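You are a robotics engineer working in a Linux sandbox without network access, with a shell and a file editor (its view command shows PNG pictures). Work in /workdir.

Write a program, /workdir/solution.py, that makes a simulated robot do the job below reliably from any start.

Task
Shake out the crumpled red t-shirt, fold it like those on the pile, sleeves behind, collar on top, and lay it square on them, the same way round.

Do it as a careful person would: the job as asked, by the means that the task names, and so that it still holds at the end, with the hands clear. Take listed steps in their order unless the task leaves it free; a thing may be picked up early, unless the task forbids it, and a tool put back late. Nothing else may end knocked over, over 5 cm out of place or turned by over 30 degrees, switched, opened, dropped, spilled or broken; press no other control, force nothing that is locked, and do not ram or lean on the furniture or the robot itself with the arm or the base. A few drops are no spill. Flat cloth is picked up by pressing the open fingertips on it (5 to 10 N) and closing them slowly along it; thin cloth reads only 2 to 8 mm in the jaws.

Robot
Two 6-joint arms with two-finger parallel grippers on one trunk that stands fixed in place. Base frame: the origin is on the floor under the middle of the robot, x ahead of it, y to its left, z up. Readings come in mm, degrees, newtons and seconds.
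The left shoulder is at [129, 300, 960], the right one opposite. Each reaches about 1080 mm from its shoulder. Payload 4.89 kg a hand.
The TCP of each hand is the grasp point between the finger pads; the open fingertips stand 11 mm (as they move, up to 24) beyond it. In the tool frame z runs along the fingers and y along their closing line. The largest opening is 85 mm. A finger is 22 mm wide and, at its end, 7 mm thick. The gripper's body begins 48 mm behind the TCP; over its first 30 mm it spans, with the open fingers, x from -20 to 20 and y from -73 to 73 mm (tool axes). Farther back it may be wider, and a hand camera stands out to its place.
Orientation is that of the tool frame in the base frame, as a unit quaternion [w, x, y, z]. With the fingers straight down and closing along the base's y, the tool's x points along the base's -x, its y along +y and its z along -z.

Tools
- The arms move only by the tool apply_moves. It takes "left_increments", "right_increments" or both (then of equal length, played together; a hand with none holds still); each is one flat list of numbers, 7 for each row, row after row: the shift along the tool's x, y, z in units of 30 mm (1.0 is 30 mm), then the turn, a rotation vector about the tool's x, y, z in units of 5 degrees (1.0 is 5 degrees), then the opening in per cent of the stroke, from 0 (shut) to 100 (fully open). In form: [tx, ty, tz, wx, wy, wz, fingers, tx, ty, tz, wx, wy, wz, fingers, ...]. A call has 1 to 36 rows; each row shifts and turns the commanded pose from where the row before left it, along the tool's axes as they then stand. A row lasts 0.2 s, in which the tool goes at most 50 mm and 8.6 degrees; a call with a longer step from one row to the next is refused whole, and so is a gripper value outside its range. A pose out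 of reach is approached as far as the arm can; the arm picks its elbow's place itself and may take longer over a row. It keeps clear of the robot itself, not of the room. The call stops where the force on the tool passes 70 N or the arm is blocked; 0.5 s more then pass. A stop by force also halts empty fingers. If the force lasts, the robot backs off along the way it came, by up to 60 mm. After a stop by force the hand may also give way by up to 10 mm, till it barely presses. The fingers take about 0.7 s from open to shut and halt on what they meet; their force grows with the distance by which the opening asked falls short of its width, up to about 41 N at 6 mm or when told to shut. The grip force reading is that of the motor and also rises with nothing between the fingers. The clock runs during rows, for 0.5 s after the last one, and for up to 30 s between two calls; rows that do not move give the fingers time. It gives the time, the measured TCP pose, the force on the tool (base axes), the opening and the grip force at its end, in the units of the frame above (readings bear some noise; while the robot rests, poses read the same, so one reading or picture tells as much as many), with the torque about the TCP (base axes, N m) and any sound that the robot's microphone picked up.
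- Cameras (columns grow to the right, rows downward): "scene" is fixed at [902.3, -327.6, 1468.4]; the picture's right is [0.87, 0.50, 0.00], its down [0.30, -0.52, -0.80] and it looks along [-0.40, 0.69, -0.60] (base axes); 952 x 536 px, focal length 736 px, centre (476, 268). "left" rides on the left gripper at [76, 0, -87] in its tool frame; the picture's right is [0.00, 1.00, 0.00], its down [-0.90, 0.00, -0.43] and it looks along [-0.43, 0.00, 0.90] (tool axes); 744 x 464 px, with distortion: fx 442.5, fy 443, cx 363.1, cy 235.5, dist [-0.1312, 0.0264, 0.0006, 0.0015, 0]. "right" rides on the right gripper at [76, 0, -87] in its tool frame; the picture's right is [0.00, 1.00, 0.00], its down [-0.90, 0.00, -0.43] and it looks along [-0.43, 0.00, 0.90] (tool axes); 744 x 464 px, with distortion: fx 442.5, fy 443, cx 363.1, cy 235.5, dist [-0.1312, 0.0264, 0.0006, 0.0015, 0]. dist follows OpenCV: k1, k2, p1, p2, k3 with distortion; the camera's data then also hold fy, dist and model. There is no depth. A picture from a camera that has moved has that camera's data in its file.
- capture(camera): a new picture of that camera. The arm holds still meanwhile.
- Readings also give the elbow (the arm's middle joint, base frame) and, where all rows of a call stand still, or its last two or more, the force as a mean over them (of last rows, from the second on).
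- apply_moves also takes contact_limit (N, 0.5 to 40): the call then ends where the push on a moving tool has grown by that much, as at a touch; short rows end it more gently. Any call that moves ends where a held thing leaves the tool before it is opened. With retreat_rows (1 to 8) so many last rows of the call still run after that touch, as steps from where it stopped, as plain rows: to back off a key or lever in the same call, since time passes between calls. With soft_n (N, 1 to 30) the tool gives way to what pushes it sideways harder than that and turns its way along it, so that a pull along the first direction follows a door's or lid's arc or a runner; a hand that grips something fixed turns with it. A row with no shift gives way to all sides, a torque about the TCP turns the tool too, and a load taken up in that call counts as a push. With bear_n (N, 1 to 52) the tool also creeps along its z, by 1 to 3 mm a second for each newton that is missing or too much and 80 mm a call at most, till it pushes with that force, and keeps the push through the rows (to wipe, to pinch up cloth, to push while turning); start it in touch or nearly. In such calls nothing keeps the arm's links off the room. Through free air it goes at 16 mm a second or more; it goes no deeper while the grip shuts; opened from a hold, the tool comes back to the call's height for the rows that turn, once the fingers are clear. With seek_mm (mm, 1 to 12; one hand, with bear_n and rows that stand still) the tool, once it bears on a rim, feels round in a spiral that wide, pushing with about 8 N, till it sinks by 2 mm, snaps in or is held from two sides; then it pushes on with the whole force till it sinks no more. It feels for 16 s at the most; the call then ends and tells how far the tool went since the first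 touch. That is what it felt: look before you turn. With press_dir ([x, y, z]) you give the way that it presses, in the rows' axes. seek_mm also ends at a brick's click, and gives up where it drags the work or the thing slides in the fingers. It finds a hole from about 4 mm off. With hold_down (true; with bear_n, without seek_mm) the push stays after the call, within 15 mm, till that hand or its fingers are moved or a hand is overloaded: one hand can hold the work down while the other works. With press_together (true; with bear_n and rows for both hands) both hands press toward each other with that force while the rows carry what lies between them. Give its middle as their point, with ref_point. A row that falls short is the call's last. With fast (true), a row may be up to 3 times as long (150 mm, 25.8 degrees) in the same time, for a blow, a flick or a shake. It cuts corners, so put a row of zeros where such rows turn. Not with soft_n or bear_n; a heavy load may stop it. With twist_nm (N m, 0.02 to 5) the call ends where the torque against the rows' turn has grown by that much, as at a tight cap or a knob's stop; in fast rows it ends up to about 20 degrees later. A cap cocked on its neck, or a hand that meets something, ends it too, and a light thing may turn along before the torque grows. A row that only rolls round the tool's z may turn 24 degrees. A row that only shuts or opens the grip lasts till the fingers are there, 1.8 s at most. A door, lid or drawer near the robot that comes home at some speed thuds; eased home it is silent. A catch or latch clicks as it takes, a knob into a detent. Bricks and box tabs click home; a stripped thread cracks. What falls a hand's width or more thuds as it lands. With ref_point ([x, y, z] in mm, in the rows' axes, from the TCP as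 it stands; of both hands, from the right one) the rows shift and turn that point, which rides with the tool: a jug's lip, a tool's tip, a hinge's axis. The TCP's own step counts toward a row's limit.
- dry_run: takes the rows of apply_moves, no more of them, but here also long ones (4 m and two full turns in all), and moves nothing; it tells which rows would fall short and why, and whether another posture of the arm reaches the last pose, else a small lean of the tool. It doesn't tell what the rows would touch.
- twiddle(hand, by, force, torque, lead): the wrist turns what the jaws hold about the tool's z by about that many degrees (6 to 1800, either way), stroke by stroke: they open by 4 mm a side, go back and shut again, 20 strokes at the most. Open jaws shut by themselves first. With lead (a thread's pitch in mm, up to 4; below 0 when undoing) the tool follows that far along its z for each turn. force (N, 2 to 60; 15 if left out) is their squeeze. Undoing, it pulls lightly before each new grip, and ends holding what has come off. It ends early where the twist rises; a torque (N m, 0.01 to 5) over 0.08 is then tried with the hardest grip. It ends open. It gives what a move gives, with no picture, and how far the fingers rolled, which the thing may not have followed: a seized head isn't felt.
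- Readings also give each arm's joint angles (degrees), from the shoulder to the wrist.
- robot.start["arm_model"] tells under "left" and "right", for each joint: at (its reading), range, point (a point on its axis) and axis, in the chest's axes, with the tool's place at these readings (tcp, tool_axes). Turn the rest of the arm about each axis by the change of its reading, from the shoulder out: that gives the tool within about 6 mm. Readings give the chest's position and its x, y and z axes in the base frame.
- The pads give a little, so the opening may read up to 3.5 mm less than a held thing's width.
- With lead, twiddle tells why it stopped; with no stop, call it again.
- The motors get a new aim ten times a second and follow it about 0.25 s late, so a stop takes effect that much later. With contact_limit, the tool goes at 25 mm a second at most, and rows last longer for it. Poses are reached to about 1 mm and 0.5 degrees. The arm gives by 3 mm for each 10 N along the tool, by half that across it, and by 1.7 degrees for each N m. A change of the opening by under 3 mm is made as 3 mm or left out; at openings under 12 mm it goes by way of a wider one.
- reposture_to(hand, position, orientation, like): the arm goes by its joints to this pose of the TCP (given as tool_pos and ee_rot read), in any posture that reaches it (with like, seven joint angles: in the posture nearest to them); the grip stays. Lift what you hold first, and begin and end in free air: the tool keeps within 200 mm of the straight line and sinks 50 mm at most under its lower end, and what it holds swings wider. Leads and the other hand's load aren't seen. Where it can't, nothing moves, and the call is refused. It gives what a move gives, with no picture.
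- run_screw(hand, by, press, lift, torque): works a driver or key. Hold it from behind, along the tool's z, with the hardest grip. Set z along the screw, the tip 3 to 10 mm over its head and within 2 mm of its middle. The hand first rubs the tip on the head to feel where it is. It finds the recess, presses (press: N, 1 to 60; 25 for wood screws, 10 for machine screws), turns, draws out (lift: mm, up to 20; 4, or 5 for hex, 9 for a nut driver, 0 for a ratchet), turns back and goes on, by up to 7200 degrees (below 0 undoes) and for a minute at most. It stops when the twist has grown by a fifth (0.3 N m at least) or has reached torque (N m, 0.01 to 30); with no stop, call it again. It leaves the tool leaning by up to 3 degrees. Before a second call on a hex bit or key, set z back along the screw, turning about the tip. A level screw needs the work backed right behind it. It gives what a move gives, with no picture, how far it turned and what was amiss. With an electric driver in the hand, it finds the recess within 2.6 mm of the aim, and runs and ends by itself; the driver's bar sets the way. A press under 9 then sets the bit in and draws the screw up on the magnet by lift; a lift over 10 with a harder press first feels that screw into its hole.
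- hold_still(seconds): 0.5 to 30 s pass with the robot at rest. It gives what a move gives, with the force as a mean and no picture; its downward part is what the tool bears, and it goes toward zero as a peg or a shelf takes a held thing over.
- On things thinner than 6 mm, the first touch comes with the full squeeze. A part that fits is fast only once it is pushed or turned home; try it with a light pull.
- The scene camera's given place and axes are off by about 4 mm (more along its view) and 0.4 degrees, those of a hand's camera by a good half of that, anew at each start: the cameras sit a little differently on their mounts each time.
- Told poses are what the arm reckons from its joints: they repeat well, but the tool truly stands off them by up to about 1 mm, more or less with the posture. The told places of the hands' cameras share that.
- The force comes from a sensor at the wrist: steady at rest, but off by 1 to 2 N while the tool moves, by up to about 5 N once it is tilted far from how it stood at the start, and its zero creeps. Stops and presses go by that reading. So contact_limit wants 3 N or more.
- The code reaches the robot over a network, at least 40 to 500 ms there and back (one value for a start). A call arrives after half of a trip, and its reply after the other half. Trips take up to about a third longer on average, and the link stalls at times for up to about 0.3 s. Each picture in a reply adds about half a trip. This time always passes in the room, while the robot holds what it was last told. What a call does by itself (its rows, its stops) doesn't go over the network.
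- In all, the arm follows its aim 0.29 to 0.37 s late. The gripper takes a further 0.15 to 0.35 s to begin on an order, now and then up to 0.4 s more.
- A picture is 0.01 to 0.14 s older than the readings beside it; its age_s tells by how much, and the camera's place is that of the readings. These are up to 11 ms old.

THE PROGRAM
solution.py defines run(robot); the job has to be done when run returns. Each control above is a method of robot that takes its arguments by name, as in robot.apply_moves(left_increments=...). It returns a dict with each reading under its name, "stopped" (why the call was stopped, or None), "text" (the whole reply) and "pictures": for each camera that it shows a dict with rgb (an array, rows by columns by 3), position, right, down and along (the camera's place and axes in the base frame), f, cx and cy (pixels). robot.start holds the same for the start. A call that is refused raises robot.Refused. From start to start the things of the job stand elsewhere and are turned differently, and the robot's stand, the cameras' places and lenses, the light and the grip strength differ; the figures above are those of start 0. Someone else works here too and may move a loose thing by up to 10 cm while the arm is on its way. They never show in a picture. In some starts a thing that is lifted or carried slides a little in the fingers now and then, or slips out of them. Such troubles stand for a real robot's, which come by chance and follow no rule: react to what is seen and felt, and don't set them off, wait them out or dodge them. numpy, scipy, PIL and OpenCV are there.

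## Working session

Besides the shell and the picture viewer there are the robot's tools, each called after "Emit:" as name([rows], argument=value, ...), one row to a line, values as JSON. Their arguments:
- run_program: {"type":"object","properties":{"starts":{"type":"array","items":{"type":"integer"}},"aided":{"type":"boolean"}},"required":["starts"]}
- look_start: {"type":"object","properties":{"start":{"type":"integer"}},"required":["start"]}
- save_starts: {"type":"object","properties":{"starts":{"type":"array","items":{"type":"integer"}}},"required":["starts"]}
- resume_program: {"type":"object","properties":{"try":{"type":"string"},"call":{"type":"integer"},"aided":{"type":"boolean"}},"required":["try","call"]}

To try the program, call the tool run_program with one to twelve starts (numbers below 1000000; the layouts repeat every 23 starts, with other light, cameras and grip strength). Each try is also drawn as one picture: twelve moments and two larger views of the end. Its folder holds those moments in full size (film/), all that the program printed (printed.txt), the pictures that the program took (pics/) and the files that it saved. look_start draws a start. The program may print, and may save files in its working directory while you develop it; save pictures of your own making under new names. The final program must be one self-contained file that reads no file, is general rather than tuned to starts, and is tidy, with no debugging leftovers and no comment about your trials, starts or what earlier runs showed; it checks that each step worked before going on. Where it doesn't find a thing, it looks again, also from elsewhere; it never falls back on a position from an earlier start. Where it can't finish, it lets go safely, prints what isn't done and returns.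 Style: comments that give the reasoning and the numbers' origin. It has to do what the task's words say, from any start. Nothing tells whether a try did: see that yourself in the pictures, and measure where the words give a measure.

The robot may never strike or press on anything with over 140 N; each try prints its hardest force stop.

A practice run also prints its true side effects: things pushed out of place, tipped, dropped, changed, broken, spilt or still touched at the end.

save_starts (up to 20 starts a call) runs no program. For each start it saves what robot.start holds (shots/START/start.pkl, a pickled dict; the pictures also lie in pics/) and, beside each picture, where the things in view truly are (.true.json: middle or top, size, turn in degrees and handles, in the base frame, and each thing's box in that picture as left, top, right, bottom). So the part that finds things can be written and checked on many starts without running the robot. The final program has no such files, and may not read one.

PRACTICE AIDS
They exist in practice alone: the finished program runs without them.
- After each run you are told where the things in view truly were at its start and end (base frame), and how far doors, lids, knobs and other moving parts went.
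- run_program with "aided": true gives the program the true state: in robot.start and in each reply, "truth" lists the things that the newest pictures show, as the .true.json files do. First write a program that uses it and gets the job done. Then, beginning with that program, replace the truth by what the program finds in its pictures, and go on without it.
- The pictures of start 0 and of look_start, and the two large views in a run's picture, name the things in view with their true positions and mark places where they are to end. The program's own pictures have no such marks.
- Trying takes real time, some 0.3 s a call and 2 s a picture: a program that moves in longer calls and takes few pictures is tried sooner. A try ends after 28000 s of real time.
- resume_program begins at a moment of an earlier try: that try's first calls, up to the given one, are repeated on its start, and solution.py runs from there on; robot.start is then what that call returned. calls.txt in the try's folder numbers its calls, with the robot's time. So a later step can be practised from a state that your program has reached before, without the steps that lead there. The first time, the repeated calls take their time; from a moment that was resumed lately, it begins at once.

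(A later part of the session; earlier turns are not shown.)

View /workdir/out/a.png

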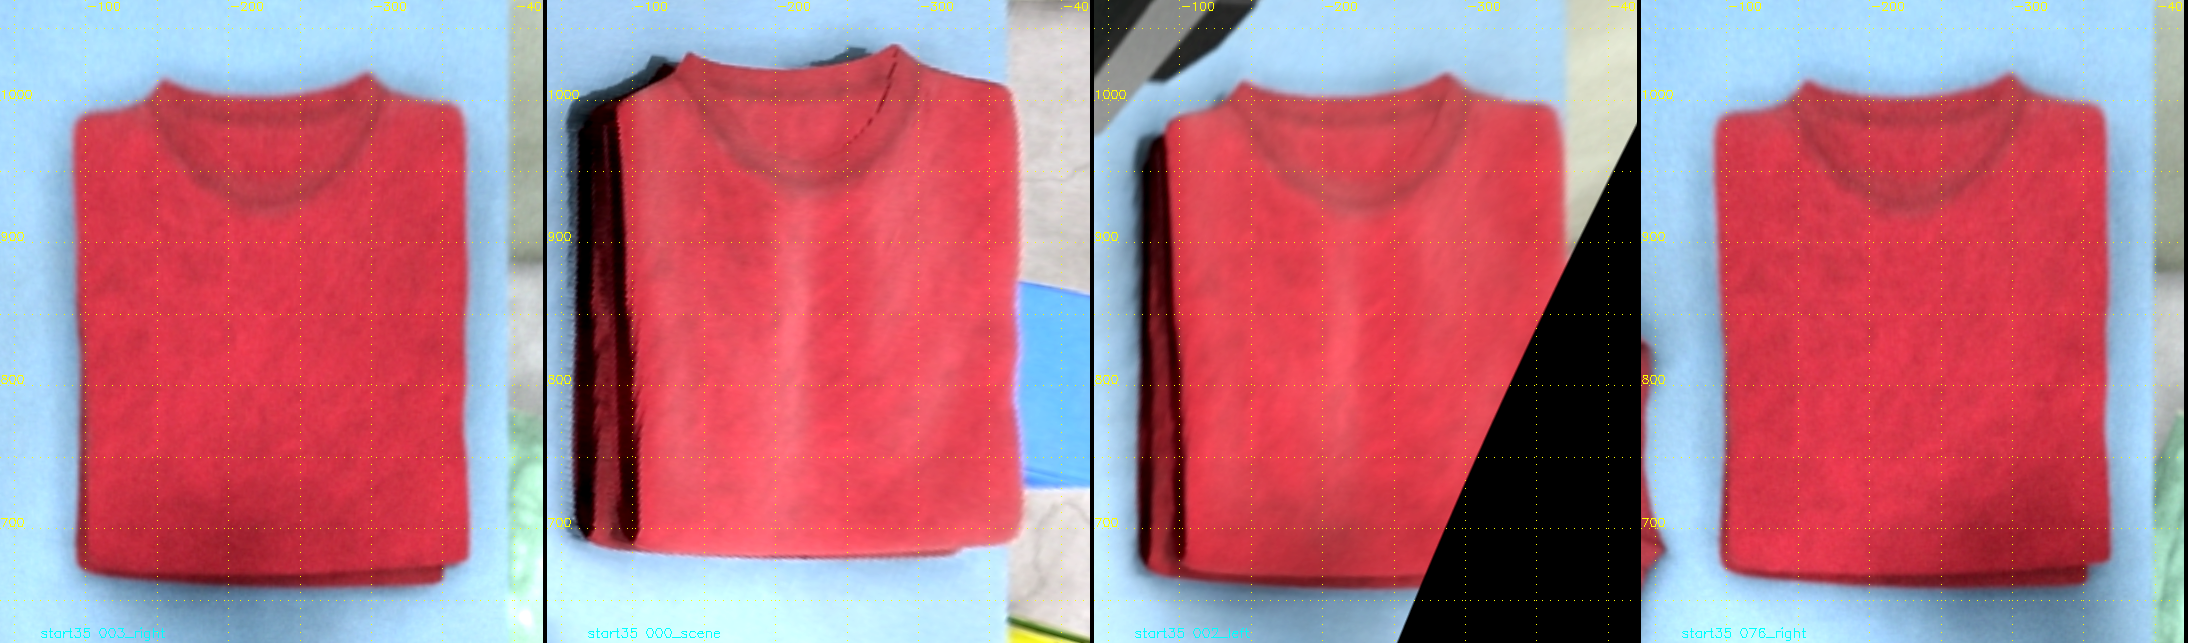

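```bash
cd /workdir; wc -l sol/*.py; cat sol/c_job.py
```

```text
  306 sol/a_motion.py
  235 sol/b_vision.py
  463 sol/c_job.py
 1004 total


# ---------------------------------------------------------------------------------------------
# The job. Each step checks what it starts from and returns the step that follows.
# ---------------------------------------------------------------------------------------------

DOWN = wish(z=-0.3 * EZ)
ACROSS = wish(y=1.5 * EY, z=-0.3 * EZ)  # both hands alike, so that the hem hangs untwisted
# Laying cloth down, the fingers trail, so that the gripper's body keeps off what lies already.
TRAILING = wish(z=2 * unit(-1.3 * EY - EZ))
HALF_LENGTH = 356.0  # from the collar's far edge to the fold: the pile's length and 12 for the bend
SIDE_LINE = 146.0  # from the shirt's middle to a side fold: half the pile's width and 10 for the bend
SEAM_INSET = 24.0  # a finger is 22 mm wide and has to stand wholly on the cloth
TIME_LIMIT = 560.0  # seconds; the job takes about 190 when nothing has to be done twice


class Job:
    def __init__(self, robot):
        self.arms = Arms(robot)
        self.front = self.back = self.wall = None  # the table's edges
        self.pile = None  # its middle and the way its collars point
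        self.lane = None  # the y along which the shirt is shaken out and spread
        self.packet = None  # where the collar of the halved shirt was laid
        self.lays = 0  # how often the shirt was laid out from the corner now in the left hand
        self.doubted = np.zeros(2)  # the last corner that did not show from close by
        self.undone = "the shirt is not folded"

    # ----- Looking

    def look(self, **places):
        """Pictures from the hands, held open and fingers down with their tips at these places."""
        self.arms.opening.update({hand: STROKE for hand in places})
        self.arms.move(**{hand: [Way(place, 3 * frame(0.0, 0.0, 0.0))] for hand, place in places.items()})
        return [self.arms.picture(hand) for hand in places]

    def survey(self):
        """Finds the table and the pile. From 550 mm up, the two hands see the whole table."""
        for left, right in (((650, 300, 1290), (630, -200, 1290)), ((600, 380, 1380), (660, -300, 1260)),
                            ((620, 330, 1350), (630, -130, 1270))):
            pictures = self.look(left=left, right=right)
            red, bare = map_of(pictures, TABLE)
            top = largest(morph(red | bare, cv2.MORPH_OPEN, 60))
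            rows, columns = np.flatnonzero(top.sum(1) > 150), np.flatnonzero(top.sum(0) > 100)
            if self.front is None and len(rows) and len(columns):
                self.front, self.back, self.wall = MAP_X[rows[0]], MAP_X[rows[-1]], MAP_Y[columns[-1]]
            # Later on the shirt may cover the pile; then it stands where it was last seen.
            self.pile = find_pile(pictures[1]) or self.pile
            if self.pile and self.front:
                # As near the right arm as leaves room for a sleeve beside the pile.
                self.lane = max(self.pile[0][1] + 400, 130)
                self.arms.clearance = self.clearance
                return pictures
        raise Setback("the pile of folded shirts was not found")

    def clearance(self, balls):
        """How far each arm pose keeps off the walls, the table and the pile; the fingers may touch."""
        x, y, z = np.moveaxis(balls, -1, 0)
        off_pile = abs(local(balls[..., :2], *self.pile)) - [PILE_LENGTH / 2 + 14, PILE_WIDTH / 2 + 7]
        below = np.where(off_pile.max(-1) < BALL_RADII, PILE_TOP, np.where(x > self.front - BALL_RADII, TABLE, 0.0))
        gaps = np.minimum(self.wall - y, self.back - x) - 25
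        gaps[:, :-2] = np.minimum(gaps, z - below - 5)[:, :-2]
        return (gaps - BALL_RADII).min(1)

    def beside_pile(self, pictures, height=TABLE + 3):
        """The map of the loose shirt, as far as it lies left of the pile; None if there is none."""
        beside = local(MAP, *self.pile)[..., 1] > PILE_WIDTH / 2 + 22
        cloth = largest(map_of(pictures, height)[0] & beside & (MAP[..., 0] > self.front - 20))
        return cloth if cloth.sum() * CELL ** 2 > 120 ** 2 else None

    # ----- Handling

    def pinch(self, spots, opening, press, thickness, floor=TABLE):
        """Pinches up flat cloth. spots gives each hand's place and its wishes for the tool's axes.

        The fingertips touch down, go press mm deeper (3.3 N each) and shut along the table. A grip
        thinner than thickness holds only the tip of a crease, or too few layers, and is taken again
        wider and harder."""
        arms, hands = self.arms, list(spots)
        for attempt in range(3):
            arms.opening.update({hand: opening for hand in spots})
            arms.move(**{hand: [Way(at(place, floor + 80), wishes),
                                Way(at(place, floor + 16), 2 * wishes, 40, level=True)][min(attempt, 1):]
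                         for hand, (place, wishes) in spots.items()})
            for hand in spots:
                if not any(arms.shift({hand: np.outer(np.arange(1, 8), -3 * EZ)}, contact_limit=4) for _ in range(4)):
                    raise Setback("the fingers found nothing to press on")
            jaws = opening * np.array([1, 0.7, 0.35, 0])
            rise = {hand: (tip_reach(opening) - tip_reach(jaws)) * arms.axes(hand)[2, 2] for hand in spots}
            arms.shift({hand: np.outer(rise[hand] - press, EZ) for hand in spots}, jaws)
            spots = {hand: spot for hand, spot in spots.items() if arms.width(hand) < thickness - attempt}
            if not spots:
                arms.holding |= set(hands)
                return
            # Opening the same way back, still pressing, spreads the crease out again.
            arms.shift({hand: np.outer(np.r_[rise[hand][2::-1] - rise[hand][3], 10], EZ) for hand in spots},
                       np.r_[jaws[2::-1], opening])
            opening, press = opening + 8, press + 1
        self.let_go(hands)
        raise Missed("the fingers closed on no cloth")

    def pinch_corner(self, hand, tip, inward, inset, opening, press):
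        """Pinches a corner across its middle line, after a last look from close above it."""
        def spot():
            closing = at(left_of(inward), 0)
            # Of the two ways round, the one with the camera towards the robot is easier on the wrist.
            closing *= np.copysign(1, closing @ np.cross(EZ, at(tip, 0) - BASE[hand]))
            return tip + inset * inward, wish(y=closing, z=-0.5 * EZ)

        place, wishes = spot()
        self.arms.opening[hand] = opening
        self.arms.move(**{hand: [Way(at(place, TABLE + 90), 2 * wishes, level=True)]})
        misfit, close_tip, close_inward = fit_corner(self.arms.picture(hand), tip, inward)
        if misfit < 2 and close_inward @ inward > 0.9:
            tip, inward = close_tip, close_inward
        elif np.linalg.norm(tip - self.doubted) > 20:
            # If a new look from afar finds it here again, it was only hidden from this side.
            self.doubted = tip
            raise Missed("the corner is no longer where it was seen")
        self.pinch({hand: spot()}, opening, press, 3.3)

    def let_go(self, hands, opening=40.0):
        """Opens and draws the fingers out backwards. A leaning hand rises as its lower finger sinks."""
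        arms, shifts = self.arms, {}
        arms.holding -= set(hands)
        for hand in hands:
            back, lift = -arms.axes(hand)[:, 2], EZ * abs(arms.axes(hand)[2, 1]) * opening / 2
            shifts[hand] = [lift / 2, lift, lift + 0.1 * EZ, lift + 25 * back + 3 * EZ, lift + 60 * back + 20 * EZ]
        arms.shift(shifts, [opening / 2] + [opening] * 4)

    def shake(self, hands, stroke, times=2):
        """The cloth is flung out and back in one row each way, with a row of rest at the turns."""
        self.arms.shift({hand: [stroke, stroke, 0 * stroke, 0 * stroke] * times for hand in hands})

    def span(self):
        return np.linalg.norm(self.arms.tip("left") - self.arms.tip("right"))

    def carry(self, path, span, facing=0):
        """Carries cloth stretched between the hands.

        Each waypoint is (the point between the hands, step, azimuth of the line from the right hand
        to the left, wishes). With facing +1 or -1 the tools' x stays along or against that line, as
        the creases in the fingers run."""
        self.arms.move(**{hand: [Way(np.array(middle) + SIDE[hand] * span / 2 * heading(azimuth),
                                     wishes + wish(x=1.5 * facing * heading(azimuth)), step)
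                                 for middle, step, azimuth, wishes in path] for hand in HANDS})

    # ----- The steps

    def take_first_corner(self, near=None, but=None):
        """Takes the corner most like a hem corner; preferably one near near, and none that lies at but."""
        pictures = self.survey()
        cloth = self.beside_pile(pictures)
        if cloth is None:
            return self.fetch
        border = outline(cloth)
        # What hangs over the table's edge makes corners too.
        rated = [rate_corner(pictures, border, tip, inward) for tip, inward, angle in corners_of(border)
                 if angle < 135 and tip[0] > self.front + 25
                 and self.arms.reaches("left", Way(at(tip + 26 * inward, TABLE), level=True))]
        if near is not None:
            rated = [(cost + np.linalg.norm(tip - near) / 20, tip, inward) for cost, tip, inward in rated]
        if but is not None:
            rated = [(cost + 20 * (np.linalg.norm(tip - but) < 90), tip, inward) for cost, tip, inward in rated]
        if not rated:
            return lambda: self.fetch(MAP.reshape(-1, 2)[ndimage.distance_transform_edt(cloth).argmax()])
        _, tip, inward = min(rated, key=lambda corner: corner[0])
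        self.pinch_corner("left", tip, inward, 26, 42, 1.3)
        self.lays = 0
        return self.lay_out

    def lay_out(self):
        """Hung from a hem corner, the shirt reaches 780 mm down, with the far shoulder lowest.

        Stretched from that corner to the shoulder, the other hem corner hangs down alone, and it
        stays behind, flat, when the hands sink forward to the table."""
        arms, y = self.arms, self.pile[0][1]
        self.lays += 1
        if "right" in arms.holding:
            self.let_go(["right"])
        top = np.array([760, y + 440, 1600])
        ahead = unit(at(top - BASE["right"], 0))
        level = wish(z=3 * ahead, x=-2 * EZ)
        lifted = at(arms.tip("left") - 20 * EX, max(arms.tip("left")[2], TABLE + 150))
        arms.opening["right"] = STROKE
        arms.move(left=[Way(lifted, step=70), Way(top, step=100)],
                  right=[Way(arms.tip("right")), Way(top - 600 * EZ - 330 * ahead, level)])
        self.shake(["left"], -90 * EZ, 1)
        for depth in (660, 560, 440):
            grip = top - depth * EZ
            arms.opening["right"] = STROKE
            arms.move(right=[Way(grip - 150 * ahead, level), Way(grip + 25 * ahead, level, 60)])
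            arms.shift({"right": [0.1 * EZ, 0.2 * EZ]}, [30, 0])
            if arms.width("right") > 1.5:
                break
        else:
            raise Setback("the right hand did not get the hanging shirt")
        arms.holding.add("right")
        span = self.span() - 15
        y += 630 - span / 2
        self.carry([((700, y, 1380), 80, 90, ACROSS)], span)
        self.shake(HANDS, -70 * EZ, 1)
        self.carry([((610, y, 1260), 70, 90, ACROSS), ((620, y, 1170), 45, 90, ACROSS),
                    ((1020, y, 810), 45, 90, ACROSS)], span)
        # The right hand may hold a thick bunch. It opens wide and rises, so that nothing is dragged along.
        self.let_go(["right"], STROKE)
        arms.move(right=[Way(at(arms.tip("right") - 40 * EX, 1060), wish(z=-2 * EZ), 70)])
        return self.take_second_corner

    def take_second_corner(self):
        """The other hem corner is the one from which a straight edge runs to the left hand."""
        held, y = self.arms.tip("left")[:2], self.pile[0][1]
        for place in ((620, min(y + 260, 20), 1210), (560, min(y + 340, 100), 1150)):
            picture, = self.look(right=place)
            cloth = self.beside_pile([picture])
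            if cloth is None:
                continue
            border = outline(cloth)
            nearest = spatial.cKDTree(border)
            for tip, inward, angle in corners_of(border):
                # The hem, less what the left hand has gathered and lifted, shows 360 to 400 mm long.
                hem = held - tip
                stray = nearest.query(tip + np.outer(np.arange(30, 200, 10), unit(hem)))[0].mean()
                if angle < 135 and 335 < np.linalg.norm(hem) < 440 and stray < 22 and tip[0] > self.front - 5:
                    # Hem corners cost under 8; a collar's tip or a fold as far from the hand over 25.
                    cost, tip, inward = rate_corner([picture], border, tip, inward)
                    if cost < 20:
                        self.pinch_corner("right", tip, inward, 34, 54, 2.8)
                        return self.shake_out
        raise Setback("the second hem corner does not show")

    def shake_out(self):
        """Shakes the shirt by its hem and spreads it with the collar at the far side."""
        arms, y = self.arms, self.lane
        arms.move(**{hand: [Way(arms.tip(hand) + 120 * EZ, step=70), Way((760, y + SIDE[hand] * 180, 1470), ACROSS, 90)]
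                     for hand in HANDS})
        # Between two corner grips the hem comes taut at about 400 mm.
        if not arms.shift({hand: np.outer(np.arange(1, 21) / 20, SIDE[hand] * 55 * EY) for hand in HANDS},
                          contact_limit=4):
            raise Setback("the hands do not hold the ends of the hem")
        span = self.span() - 12
        self.carry([((760, y, 1470), 40, 90, ACROSS)], span)
        self.shake(HANDS, -90 * EX)
        # The arms cannot reach over to where the collar has to lie. So the hands draw back and swing
        # the shirt forward, and drop as the collar flies out.
        high = TABLE + SHIRT_LENGTH + 25
        far = next((x for x in range(1000, 900, -5) if arms.reaches("right", Way((x + 8, y - span / 2, high)))), 900)
        self.carry([((far, y, high), 50, 90, ACROSS)], span)
        swing = [(-220 * k / 7, 0, 0) for k in range(1, 8)] + [(-220, 0, 0), (-110, 0, 0), (0, 0, 0)]
        drop = [(0, 0, -20), (0, 0, -80), (-20, 0, -150), (-70, 0, -220)]
        arms.shift({hand: np.array(swing + drop, float) for hand in HANDS})
        # Dragging the hem out over the table's edge pulls the rest flat.
        self.carry([((self.front, y, 900), 60, 90, ACROSS), ((self.front - 133, y, 775), 45, 90, ACROSS)], span)
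        # One hand holds on until the other has seen that the shirt cannot slide off the table.
        self.let_go(["left"])
        self.see_spread_shirt()
        self.let_go(["right"])
        return self.fold_in_half

    def see_spread_shirt(self, **other):
        """The left hand's picture of the spread shirt, its map and the x of its far end."""
        picture = self.look(left=(650, self.lane + 70, 1280), **other)[0]
        cloth = self.beside_pile([picture])
        end = 0 if cloth is None else crossing(cloth, np.array([self.front, self.lane]), EX[:2])[1, 0]
        if end < self.front + HALF_LENGTH:
            raise Setback("too little of the shirt lies on the table")
        return picture, cloth, end

    def fold_in_half(self):
        y = self.lane
        picture, cloth, end = self.see_spread_shirt(right=(620, y - 290, 1220))
        # The side seams show between the table's edge and the sleeves, which end 320 mm from the collar.
        edges = crossings(cloth, np.array([0, y]), EY[:2], -np.linspace(self.front + 12, end - 320, 20))
        seams = [fit_line(points, EX[:2]) for points in edges]
        (right, right_up, right_stray), (left, left_up, left_stray) = seams
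        if not SHIRT_WIDTH - 60 < left[1] - right[1] < SHIRT_WIDTH + 25 or max(left_stray, right_stray) > 12:
            raise Setback("the shirt does not lie flat")
        up = unit(left_up + right_up)
        near = crossing(cloth, (left + right) / 2, up)[1]
        score, neck = find_neckline(picture, TABLE + 3, near, up)
        if score < NECKLINE_SCORE:
            picture, = self.look(left=(800, near[1], 1020))
            score, neck = find_neckline(picture, TABLE + 3, near, up)
        if score < NECKLINE_SCORE:
            return lambda: self.turn_over(left, right)
        # The shirt lies a little sheared. The fold has to run like its shoulders more than square to its seams.
        offsets = np.arange(95, 166, 10)
        shoulders = crossings(cloth, neck, up, offsets)[1] - crossings(cloth, neck, up, -offsets)[1]
        tilt = np.median([azimuth_of(line) for line in shoulders]) - 90 - azimuth_of(up)
        up = heading(azimuth_of(up) + 0.75 * np.clip(tilt, -10, 10))[:2]
        line, spots = left_of(up), {}
        for hand, (point, along, _) in zip(("right", "left"), seams):
            on_seam = point - along * ((point - neck) @ up + HALF_LENGTH) / (along @ up)
            spots[hand] = on_seam - SIDE[hand] * SEAM_INSET * line, wish(x=-1.5 * at(line, 0), z=-EZ)
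        if min(place[0] for place, _ in spots.values()) < self.front + 28:
            raise Setback("the shirt's middle lies too near the table's edge")
        opening = 48
        self.pinch(spots, opening, 2.3, 3.3)
        hang = HALF_LENGTH + 10 - opening / 2  # to the collar's tips, less the crease in the fingers
        high = TABLE + hang + 110
        middle = (spots["left"][0] + spots["right"][0]) / 2
        self.carry([(at(middle, 870), 50, 90, DOWN)], self.span(), -1)
        # Stretched by 5 %, the fold hangs straight and its corners are not pulled out of shape.
        span = 1.05 * (SHIRT_WIDTH - 2 * SEAM_INSET)
        self.carry([((760, y, high), 70, 90, DOWN)], span, -1)
        self.shake(HANDS, -70 * EX)
        # A quarter turn brings the collar half to the pile's side. Laid away from the pile it ends on top,
        # with its far side line where both arms reach it. The left arm reaches no farther right than -85.
        x, y = 765, max(self.pile[0][1] + PILE_WIDTH / 2 + 22, -85)
        end = y + hang + 25
        self.carry([((x, y + 60, high), 60, 30, DOWN), ((x, y, high), 50, 0, DOWN)], span, -1)
        self.carry([((x, y, TABLE + hang + 15), 30, 0, DOWN), ((x, end - 150, TABLE + 165), 45, 0, DOWN)], span, -1)
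        self.carry([((x, end - 45, TABLE + 55), 45, 0, TRAILING), ((x, end, TABLE + 18), 25, 0, TRAILING)], span, -1)
        self.let_go(HANDS, 30)
        self.packet = np.array([x, end - hang + 20])
        return self.fold_onto_pile

    def measure_packet(self):
        """The ends of the halved shirt's middle line: on the collar's far edge and on the fold."""
        x, y = self.packet
        for place in ((650, y + 200, 1260), (670, y + 120, 1180)):
            pictures = self.look(left=place, right=(630, min(self.pile[0][1] + 30, y - 230), 1270))
            self.pile = find_pile(pictures[1]) or self.pile
            cloth = self.beside_pile(pictures[:1], TABLE + 8)
            if cloth is None:
                continue
            fold = crossings(cloth, self.packet, -EY[:2], np.arange(self.front + 15 - x, 171, 10))[0]
            point, line, stray = fit_line(fold, EX[:2])
            up = -left_of(line)
            near = np.median(crossings(cloth, self.packet, up, np.arange(-50, 51, 10))[1], 0)
            score, neck = find_neckline(pictures[0], TABLE + 8, near, up)
            if score > NECKLINE_SCORE and stray < 12 and abs((neck - point) @ up - HALF_LENGTH + 7) < 30:
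                # The near side hangs over the table's edge, so the middle is reckoned from the far seam.
                seam = np.median(crossings(cloth, point, line, -np.arange(25, 70, 5))[1], 0)
                middle = point + ((seam - point) @ line - 1.03 * SHIRT_WIDTH / 2) * line
                # The collar lies a little aside from that. For square corners the line has to run
                # nearly square to the fold, and for a centred collar nearly through the neck.
                aside = (middle - neck) @ line * line
                return neck + 0.25 * aside, middle - 0.5 * aside
        raise Setback("the shirt does not lie in half with its collar on top")

    def fold_onto_pile(self):
        neck, fold = self.measure_packet()
        up = unit(neck - fold)
        # The hem ends 50 mm short of the collar's edge; the right hand's grip has to take it in.
        places = {"right": neck + SIDE_LINE * left_of(up) - 78 * up, "left": fold + SIDE_LINE * left_of(up) + 35 * up}
        opening = 52
        self.pinch({hand: (place, wish(x=-1.5 * at(up, 0), z=-EZ)) for hand, place in places.items()}, opening, 4.0, 4.6)
        span, crease = 1.02 * self.span(), opening / 2
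        middle, collar = self.pile
        before, after = azimuth_of(places["left"] - places["right"]) % 360, azimuth_of(collar) + 180

        def over_pile(inset, height):
            """So far in from the pile's left edge. The grips' middle lies 25 mm nearer than the packet's."""
            return at(middle - 25 * collar + (PILE_WIDTH / 2 + 5 - inset) * left_of(collar), PILE_TOP + 2 + height)

        # What hangs is the middle panel and, below it, the other side with its sleeve. That side is
        # laid out towards the pile's right edge; there the hands turn back and lay the panel over it.
        panel = 2 * SIDE_LINE - 10
        hang = SIDE_LINE + SLEEVE_REACH - crease
        turn = panel - crease + 30  # the sleeve's bulk and the bend at the edge take 30 mm
        touch = panel + turn - hang - 40
        between = (places["left"] + places["right"]) / 2
        self.carry([(at(between, 880), 40, before, DOWN)], span, 1)
        self.carry([(at(between, PILE_TOP + hang + 50), 60, before, DOWN),
                    (over_pile(touch, hang + 70), 60, after, DOWN)], span, 1)
        self.shake(HANDS, 50 * EY)
        self.carry([(over_pile(touch, hang + height), 40, after, DOWN) for height in (50, 45, 40)]
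                   + [(over_pile(panel - 10, turn + 10), 45, after, DOWN)], span, 1)
        self.carry([(over_pile(crease + 38, 62), 45, after, TRAILING),
                    (over_pile(crease - 7, 26), 25, after, TRAILING)], span, 1)
        self.let_go(HANDS, 30)
        return self.inspect

    def inspect(self):
        """Measures the folded shirt against the pile. Only a plainly bad fold is worth undoing."""
        middle, up = self.pile
        height = PILE_TOP + 18
        for x, z in ((650, 1230), (720, 1120)):
            pictures = self.look(left=(690, middle[1] + 400, 1200), right=(x, middle[1], z))
            score, neck = find_neckline(pictures[1], height, middle + PILE_LENGTH / 2 * up, up)
            if x == 650:
                red = map_of(pictures[1:], height)[0] & (MAP[..., 0] > self.front - 20)
                stack = local(MAP[largest(morph(red, cv2.MORPH_OPEN, 14))], middle, up)
            if score > NECKLINE_SCORE:
                break
        overhang = (abs(stack) - [PILE_LENGTH / 2 + 7, PILE_WIDTH / 2 + 7]).max(initial=0)
        off = max(overhang, abs(local(neck, middle, up) - [PILE_LENGTH / 2, 0]).max())
        if score < NECKLINE_SCORE:
            self.undone = "the collar does not show on top of the pile"
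        else:
            self.undone = None if off <= 25 else f"the folded shirt lies {off:.0f} mm off the pile"
        if (score < NECKLINE_SCORE or off > 40) and self.arms.reading["t"] < TIME_LIMIT - 260:
            print(self.undone)
            return self.fetch
        return None

    # ----- Ways back

    def turn_over(self, left, right):
        """The back is up. Taken up by the other hem corner first, the shirt will come down front up."""
        print("the shirt lies with its back up")
        spots = {hand: (np.array([self.front + 60, seam[1] - SIDE[hand] * SEAM_INSET]), wish(x=-1.5 * EY, z=-EZ))
                 for hand, seam in zip(HANDS, (left, right))}
        self.pinch(spots, 48, 2.3, 3.3)
        # This draws the hem, which hangs 220 mm over the edge, up on to the table.
        y = (left[1] + right[1]) / 2
        self.carry([((self.front + 90, y, 800), 30, 90, DOWN), ((self.front + 400, y, 810), 40, 90, DOWN)],
                   self.span(), -1)
        self.let_go(HANDS)
        return lambda: self.take_first_corner(np.array([self.front + 130, right[1]]))

    def fetch(self, place=None):
        """Picks the shirt up anyhow, from this place or else from the pile."""
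        self.undone = "the shirt is not folded"
        place, floor = (self.pile[0], PILE_TOP + 30) if place is None else (place, TABLE + 30)
        hand = "left" if place[1] > self.lane else "right"
        self.pinch({hand: (place, DOWN)}, 60, 2.0, 3.3, floor)
        return self.put_down

    def put_down(self):
        """Lays what still hangs from a hand on the free part of the table, and clears the hands."""
        arms = self.arms
        keeper = next((hand for hand in HANDS if hand in arms.holding), None)
        free = [hand for hand in HANDS if hand != keeper]
        self.let_go(free)
        arms.move(**{hand: [Way((570, 130 + SIDE[hand] * 430, 1200))] for hand in free})
        if not keeper:
            return self.take_first_corner
        tip, side, x = arms.tip(keeper), SIDE[keeper], self.front + 180
        end = np.array([860, self.lane + 130 + 270 * side])
        arms.move(**{keeper: [Way(at(tip, max(tip[2], 1000)), step=70), Way((x, self.lane - 60, 1450), step=90),
                              Way((x, self.lane - 60 * side, 1300), step=45), Way(at(end, 810), step=45)]})
        self.let_go([keeper])
        # The end that was held lies drawn out like a corner, whatever it is.
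        return lambda: self.take_first_corner(but=end)

    def way_back(self, step, setback, misses):
        if isinstance(setback, Missed) and misses < 3:
            return step
        on_hem = step in (self.lay_out, self.take_second_corner, self.shake_out)
        return self.lay_out if on_hem and "left" in self.arms.holding and self.lays < 2 else self.put_down

    def work(self):
        step, misses, setbacks = self.take_first_corner, 0, 0
        while step and setbacks < 12 and (self.arms.reading["t"] < TIME_LIMIT or step == self.inspect):
            try:
                step, misses = step(), 0
            except (Setback, self.arms.robot.Refused) as setback:
                print(setback)
                misses, setbacks = misses + 1, setbacks + 1
                step = self.way_back(step, setback, misses)
        if step:
            self.put_down()


def run(robot):
    job = Job(robot)
    try:
        job.work()
    except Exception as trouble:  # whatever it is, the hands must not stay shut on the shirt
        print(trouble)
        job.let_go(HANDS)
    print(f"Not done: {job.undone}." if job.undone else "The shirt lies folded on the pile.")
```

```bash
cd /workdir; cat sol/a_motion.py
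```

```text
"""Shakes out a crumpled t-shirt, folds it like those on the pile and lays it on them.

1. The left hand pinches the hem corner that sticks out of the heap and lifts the shirt by it.
2. Stretched between both hands and laid down again, the shirt shows its other hem corner.
3. Held by both corners it is shaken out and spread on the table, front up, collar away.
4. Lifted by the middles of its side seams it hangs in half, and is laid down with the collar on top.
5. Lifted along one side line, that side and its sleeve drop behind. It is lowered on to the pile
   other sleeve first, and the middle panel is laid over both sides.

All lengths are in mm and all places in the base frame.
"""
import numpy as np
import cv2
from scipy import ndimage, optimize, spatial
from scipy.spatial.transform import Rotation

HANDS = ("left", "right")
SIDE = {"left": 1.0, "right": -1.0}
EX, EY, EZ = np.eye(3)

# Heights and sizes in mm, measured in the pictures and by touch.
TABLE, PILE_TOP = 740.0, 779.0
PILE_WIDTH, PILE_LENGTH = 272.0, 344.0  # the length runs from the fold to the collar's tips
SHIRT_WIDTH, SHIRT_LENGTH = 466.0, 672.0
SLEEVE_REACH = 357.0  # from the shirt's middle to the end of a sleeve
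NECKLINE_SCORE = 1.5  # see find_neckline


class Setback(Exception):
    """A step did not work, and the shirt has to be taken up anew."""


class Missed(Setback):
    """A step did not get hold of the shirt and has left it lying, so it can be tried again."""


def unit(v):
    return np.asarray(v, float) / max(np.linalg.norm(v), 1e-9)


def heading(degrees):
    return np.array([np.cos(np.radians(degrees)), np.sin(np.radians(degrees)), 0.0])


def at(xy, z):
    return np.array([xy[0], xy[1], z], float)


# ---------------------------------------------------------------------------------------------
# The arms. Their sizes are those of robot.start["arm_model"].
# ---------------------------------------------------------------------------------------------

BASE = {hand: np.array([60.0, 420.0 * SIDE[hand], 960.0]) for hand in HANDS}
UPPER_ARM, FOREARM, WRIST_OFFSET, WRIST_LINK, WRIST_TO_TCP = 425.0, 392.0, 134.0, 100.0, 242.0
TIP = 24.0  # the shut fingertips stand this far beyond the TCP; all paths are theirs
STROKE = 85.0


def frame(azimuth, tilt, roll):
    """Tool axes with the fingers leaning by tilt from straight down towards azimuth."""
    angles = np.stack(np.broadcast_arrays(azimuth, 180.0 - np.asarray(tilt), roll), -1)
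    return Rotation.from_euler("ZYZ", angles, degrees=True).as_matrix()


def tip_reach(opening):
    """How far the fingertips stand beyond the TCP: they swing back as the jaws open."""
    return 24.4 - 13.4 * (abs(opening - 12.0) / 73.0) ** 2.2


def _choices():
    grid = np.meshgrid(np.arange(-75, 76, 15), np.arange(10, 101, 10), np.arange(-180, 180, 15))
    upright = frame(0.0, 0.0, np.arange(-180, 180, 7.5))
    return np.concatenate([upright, frame(*(g.ravel() for g in grid))])


# Orientations to choose from, with azimuths counted from the way the arm points.
CHOICES = _choices()
# Radii of the balls that arm_state() strings along an arm, from the shoulder to the fingers.
BALL_RADII = np.array([65.0] * 2 + [55.0] * 5 + [50.0] * 3 + [48.0] * 3 + [24.0] * 4 + [15.0] * 2)


def arm_state(hand, tip, axes):
    """Joint angles (rad), reach to spare and covering balls for each of the tool frames axes."""
    side, base = SIDE[hand], BASE[hand]
    x, y, z = axes[:, :, 0], axes[:, :, 1], axes[:, :, 2]
    tcp = tip - TIP * z
    wrist = tcp - WRIST_TO_TCP * z
    out = wrist - base
    radius = np.hypot(out[:, 0], out[:, 1])
    pan = np.arctan2(out[:, 1], out[:, 0]) + side * np.arcsin(WRIST_OFFSET / np.maximum(radius, WRIST_OFFSET))
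    ahead = np.stack([np.cos(pan), np.sin(pan), 0 * pan], -1)
    inward = -side * np.cross(EZ, ahead)
    pitch = np.arctan2((z * ahead).sum(-1), -z[:, 2])
    link = ahead * np.cos(pitch)[:, None] + EZ * np.sin(pitch)[:, None]
    root = wrist - WRIST_LINK * link
    far, high = ((root - base) * ahead).sum(-1), root[:, 2] - base[2]
    span = np.hypot(far, high)
    bend = np.arccos(np.clip((span ** 2 - UPPER_ARM ** 2 - FOREARM ** 2) / (2 * UPPER_ARM * FOREARM), -1, 1))
    lift = np.arctan2(far, high) - np.arctan2(FOREARM * np.sin(bend), UPPER_ARM + FOREARM * np.cos(bend))
    yaw = np.arcsin(np.clip((z * inward).sum(-1), -1, 1))
    roll = np.arctan2((y * link).sum(-1), -(x * link).sum(-1))
    elbow = base + UPPER_ARM * (ahead * np.sin(lift)[:, None] + EZ * np.cos(lift)[:, None])
    forearm_end = root - 127 * inward
    balls = [(base + elbow) / 2 + 138 * inward, elbow + 138 * inward]
    balls += [elbow + share * (forearm_end - elbow) for share in (0, 0.25, 0.5, 0.75, 1)]
    balls += [root - 165 * inward, root - 60 * inward, root, wrist, tcp - 175 * z, tcp - 115 * z]
    balls += [tcp - 87 * z + 76 * x, tcp - 100 * z - 50 * x, tcp - 60 * z + 40 * y, tcp - 60 * z - 40 * y]
    balls += [tcp - 25 * z, tcp + 5 * z]
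    joints = np.stack([pan, lift, bend, pitch, yaw, roll], -1)
    return joints, UPPER_ARM + FOREARM - span, np.stack(balls, 1)


def wish(x=(0, 0, 0), y=(0, 0, 0), z=(0, 0, 0)):
    """Where the tool's axes should point; a vector's length says how much that matters."""
    return np.array([x, y, z], float).T


class Way:
    """A waypoint of the fingertips, reached at step mm a row (0.2 s).

    With level, both fingertips have to stand equally high there, as for a pinch."""

    def __init__(self, point, wishes=wish(z=-0.3 * EZ), step=140.0, level=False):
        self.point, self.wishes, self.step, self.level = np.array(point, float), wishes, step, level


def increments(tracks):
    """The arguments of apply_moves that lead each hand from its first row through the others."""
    call = {}
    for hand, track in tracks.items():
        numbers = []
        for (old_tip, old_axes, _), (tip, axes, opening) in zip(track, track[1:]):
            step = old_axes.T @ (tip - TIP * axes[:, 2] - old_tip + TIP * old_axes[:, 2])
            turn = Rotation.from_matrix(old_axes.T @ axes).as_rotvec(degrees=True)
            if np.linalg.norm(step) > 49.5 or np.linalg.norm(turn) > 8.5:
                call["fast"] = True
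            numbers += [*step / 30, *turn / 5, min(100.0, 100 * opening / STROKE)]
        call[hand + "_increments"] = [round(float(v), 5) for v in numbers]
    return call


class Arms:
    """Moves the fingertips along given lines and picks tool orientations that make this possible.

    The shirt is as large as the space that both arms share, so most poses are reached only with
    the tool leaning the right way, and the forearms pass close to the wall and to each other."""

    def __init__(self, robot):
        self.robot = robot
        self.reading = robot.start
        self.aim = {hand: self.measured(hand) for hand in HANDS}
        self.opening = {hand: STROKE if self.width(hand) > 20 else 0.0 for hand in HANDS}
        self.holding = set()
        self.clearance = lambda balls: np.full(len(balls), np.inf)

    def measured(self, hand):
        w, x, y, z = self.reading[hand + "_ee_rot"]
        axes = Rotation.from_quat([x, y, z, w]).as_matrix()
        return np.array(self.reading[hand + "_tool_pos"]) + TIP * axes[:, 2], axes

    def width(self, hand):
        return self.reading[hand + "_width"]

    def tip(self, hand):
        return self.aim[hand][0].copy()

    def axes(self, hand):
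        return self.aim[hand][1]

    def balls(self, hand):
        return arm_state(hand, self.tip(hand), self.axes(hand)[None])[2][0]

    def rate(self, hand, way, other_balls):
        """The orientations worth trying at a waypoint, with their joints, balls and costs."""
        out = way.point - BASE[hand]
        axes = Rotation.from_euler("z", np.arctan2(out[1], out[0])).as_matrix() @ CHOICES
        if way.level:
            axes = axes[(abs(axes[:, 2, 1]) < 0.01) & (axes[:, 2, 2] < -0.6)]
        joints, spare, balls = arm_state(hand, way.point, axes)
        # Faults in mm or degrees: out of reach, wrist near its singularity (90) or roll limit (175),
        # elbow folded up, wrist over the arm's own base, too near the room.
        degrees = np.degrees(joints)
        fault = np.max([1 - spare, abs(degrees[:, 4]) - 62, abs(degrees[:, 5]) - 168, degrees[:, 2] - 145,
                        230 - np.hypot(*(balls[:, 10] - BASE[hand])[:, :2].T), -self.clearance(balls)], 0)
        keep = np.flatnonzero(fault <= max(0.0, np.sort(fault)[min(40, len(fault) - 1)]))
        axes, joints, spare, balls, fault = axes[keep], joints[keep], spare[keep], balls[keep], fault[keep]
        gaps = spatial.distance.cdist(balls.reshape(-1, 3), other_balls) - BALL_RADII
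        gap = (gaps.min(1).reshape(len(balls), -1) - BALL_RADII).min(1)
        fault = np.maximum(np.maximum(fault, 25 - gap), 0)
        cost = (np.linalg.norm(way.wishes, axis=0).sum() - (axes * way.wishes).sum((1, 2))
                + 0.5 * np.clip(1 - spare / 25, 0, 1) ** 2 + 0.5 * np.clip(1 - gap / 70, 0, 1) ** 2
                + 2 * (fault > 0) + 0.5 * fault)
        return axes, joints, balls, cost, fault

    def plan(self, hand, ways, other_balls):
        """The cheapest run of orientations along the waypoints, by dynamic programming."""
        weights = np.array([0.3, 0.3, 0.3, 1.0, 1.0, 0.8])
        before = arm_state(hand, self.tip(hand), self.axes(hand)[None])[0] * weights
        total, stages = np.zeros(1), []
        for way, obstacle in zip(ways, other_balls):
            axes, joints, balls, cost, fault = self.rate(hand, way, obstacle)
            alive = np.argsort(total)[:400]
            paths = spatial.distance.cdist(joints * weights, before[alive], "sqeuclidean") + total[alive]
            stages.append((axes, balls, fault, alive[paths.argmin(1)]))
            total, before = paths.min(1) + cost, joints * weights
        index, run = total.argmin(), []
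        for axes, balls, fault, parent in reversed(stages):
            run.append((axes[index], balls[index], fault[index]))
            index = parent[index]
        return run[::-1]

    def reaches(self, hand, way):
        return self.rate(hand, way, np.full((len(BALL_RADII), 3), 1e4))[4].min() == 0

    def move(self, left=(), right=(), **options):
        """Both hands pass their n-th waypoints together; a hand with fewer stays at its last."""
        given = {hand: list(ways) for hand, ways in zip(HANDS, (left, right)) if len(ways)}
        count = max(len(ways) for ways in given.values())
        fine = {hand: [] for hand in given}
        last = {hand: Way(self.tip(hand), ways[0].wishes) for hand, ways in given.items()}
        for n in range(count):
            goal = {hand: ways[min(n, len(ways) - 1)] for hand, ways in given.items()}
            # Pieces of 120 mm are short enough for what holds at their ends to hold between them.
            pieces = 1 + int(max(np.linalg.norm(goal[h].point - last[h].point) for h in given) // 120)
            for hand in given:
                a, b = last[hand], goal[hand]
                fine[hand] += [Way(a.point + s * (b.point - a.point), a.wishes + s * (b.wishes - a.wishes),
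                                   b.step, b.level and s == 1) for s in np.arange(1, pieces + 1) / pieces]
            last = goal
        length = len(next(iter(fine.values())))
        # An arm that is yet to be planned counts only with its fingertips.
        balls = {hand: [np.tile(way.point, (len(BALL_RADII), 1)) + 1e4 * (BALL_RADII > 20)[:, None]
                        for way in fine[hand]] if hand in given else [self.balls(hand)] * length
                 for hand in HANDS}
        runs = {}
        for hand in list(given) * len(given):
            if hand not in runs or max(fault for run in runs.values() for _, _, fault in run) > 0:
                other = HANDS[hand == "left"]
                runs[hand] = self.plan(hand, fine[hand], balls[other])
                balls[hand] = [placed for _, placed, _ in runs[hand]]
        rows = {hand: [] for hand in given}
        here = {hand: self.aim[hand] for hand in given}
        for n in range(length):
            there = {hand: (fine[hand][n].point, runs[hand][n][0]) for hand in given}
            turn = {hand: Rotation.from_matrix(here[hand][1].T @ there[hand][1]).as_rotvec() for hand in given}
            # A fast row may turn by 25.8 degrees; 20 leaves the wrist time to follow.
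            steps = max(max(np.linalg.norm(there[h][0] - here[h][0]) / fine[h][n].step,
                            np.degrees(np.linalg.norm(turn[h])) / 20) for h in given)
            steps = max(1, int(np.ceil(steps - 1e-6)))
            for hand in given:
                (a, axes), b = here[hand], there[hand][0]
                rows[hand] += [(a + s * (b - a), axes @ Rotation.from_rotvec(s * turn[hand]).as_matrix(),
                                self.opening[hand]) for s in np.arange(1, steps + 1) / steps]
            here = there
        return self.play(rows, **options)

    def shift(self, shifts, openings=None, **options):
        """One row for each of a hand's shifts from where it stands now, without turning it."""
        rows = {}
        for hand, offsets in shifts.items():
            jaws = np.broadcast_to(self.opening[hand] if openings is None else openings, len(offsets))
            rows[hand] = [(self.tip(hand) + offset, self.axes(hand), jaw) for offset, jaw in zip(offsets, jaws)]
        return self.play(rows, **options)

    def play(self, rows, **options):
        """Runs rows of (fingertip point, tool axes, opening in mm). True if a touch ended them."""
        retries = 2
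        while any(rows.values()):
            part = {hand: [(*self.aim[hand], self.opening[hand])] + track[:36] for hand, track in rows.items()}
            try:
                self.reading = self.robot.apply_moves(**increments(part), **options)
                reached = played = len(next(iter(part.values()))) - 1
            except self.robot.Refused:
                if not retries:
                    raise
                # The controller may break a call off part way. The row that the hands have reached is
                # played again, in case the fingers were still on their way, and then the rest.
                retries -= 1
                self.reading = self.robot.hold_still(seconds=0.5)
                gaps = np.max([[np.linalg.norm(self.measured(hand)[0] - tip) for tip, _, _ in track]
                               for hand, track in part.items()], 0)
                reached = np.flatnonzero(gaps < gaps.min() + 4)[-1]
                played = max(reached - 1, 0)
            stopped = self.reading["stopped"]
            for hand, track in part.items():
                tip, axes, self.opening[hand] = track[reached]
                astray = stopped or np.linalg.norm(self.measured(hand)[0] - tip) > 8
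                self.aim[hand] = self.measured(hand) if astray else (tip, axes)
            self.check_hold()
            if stopped and "contact_limit" in options:
                return True
            if stopped:
                raise Setback(f"a move was stopped ({stopped})")
            rows = {hand: track[played:] for hand, track in rows.items()}
        return False

    def check_hold(self):
        # Empty jaws read 0.0 mm, two layers of this cloth 2.3 mm or more.
        lost = {hand for hand in self.holding if self.width(hand) < 0.6}
        self.holding -= lost
        if lost:
            raise Setback("the cloth slipped out of the " + " and ".join(sorted(lost)) + " hand")

    def picture(self, camera):
        return self.robot.capture(camera=camera)["pictures"][camera]
```

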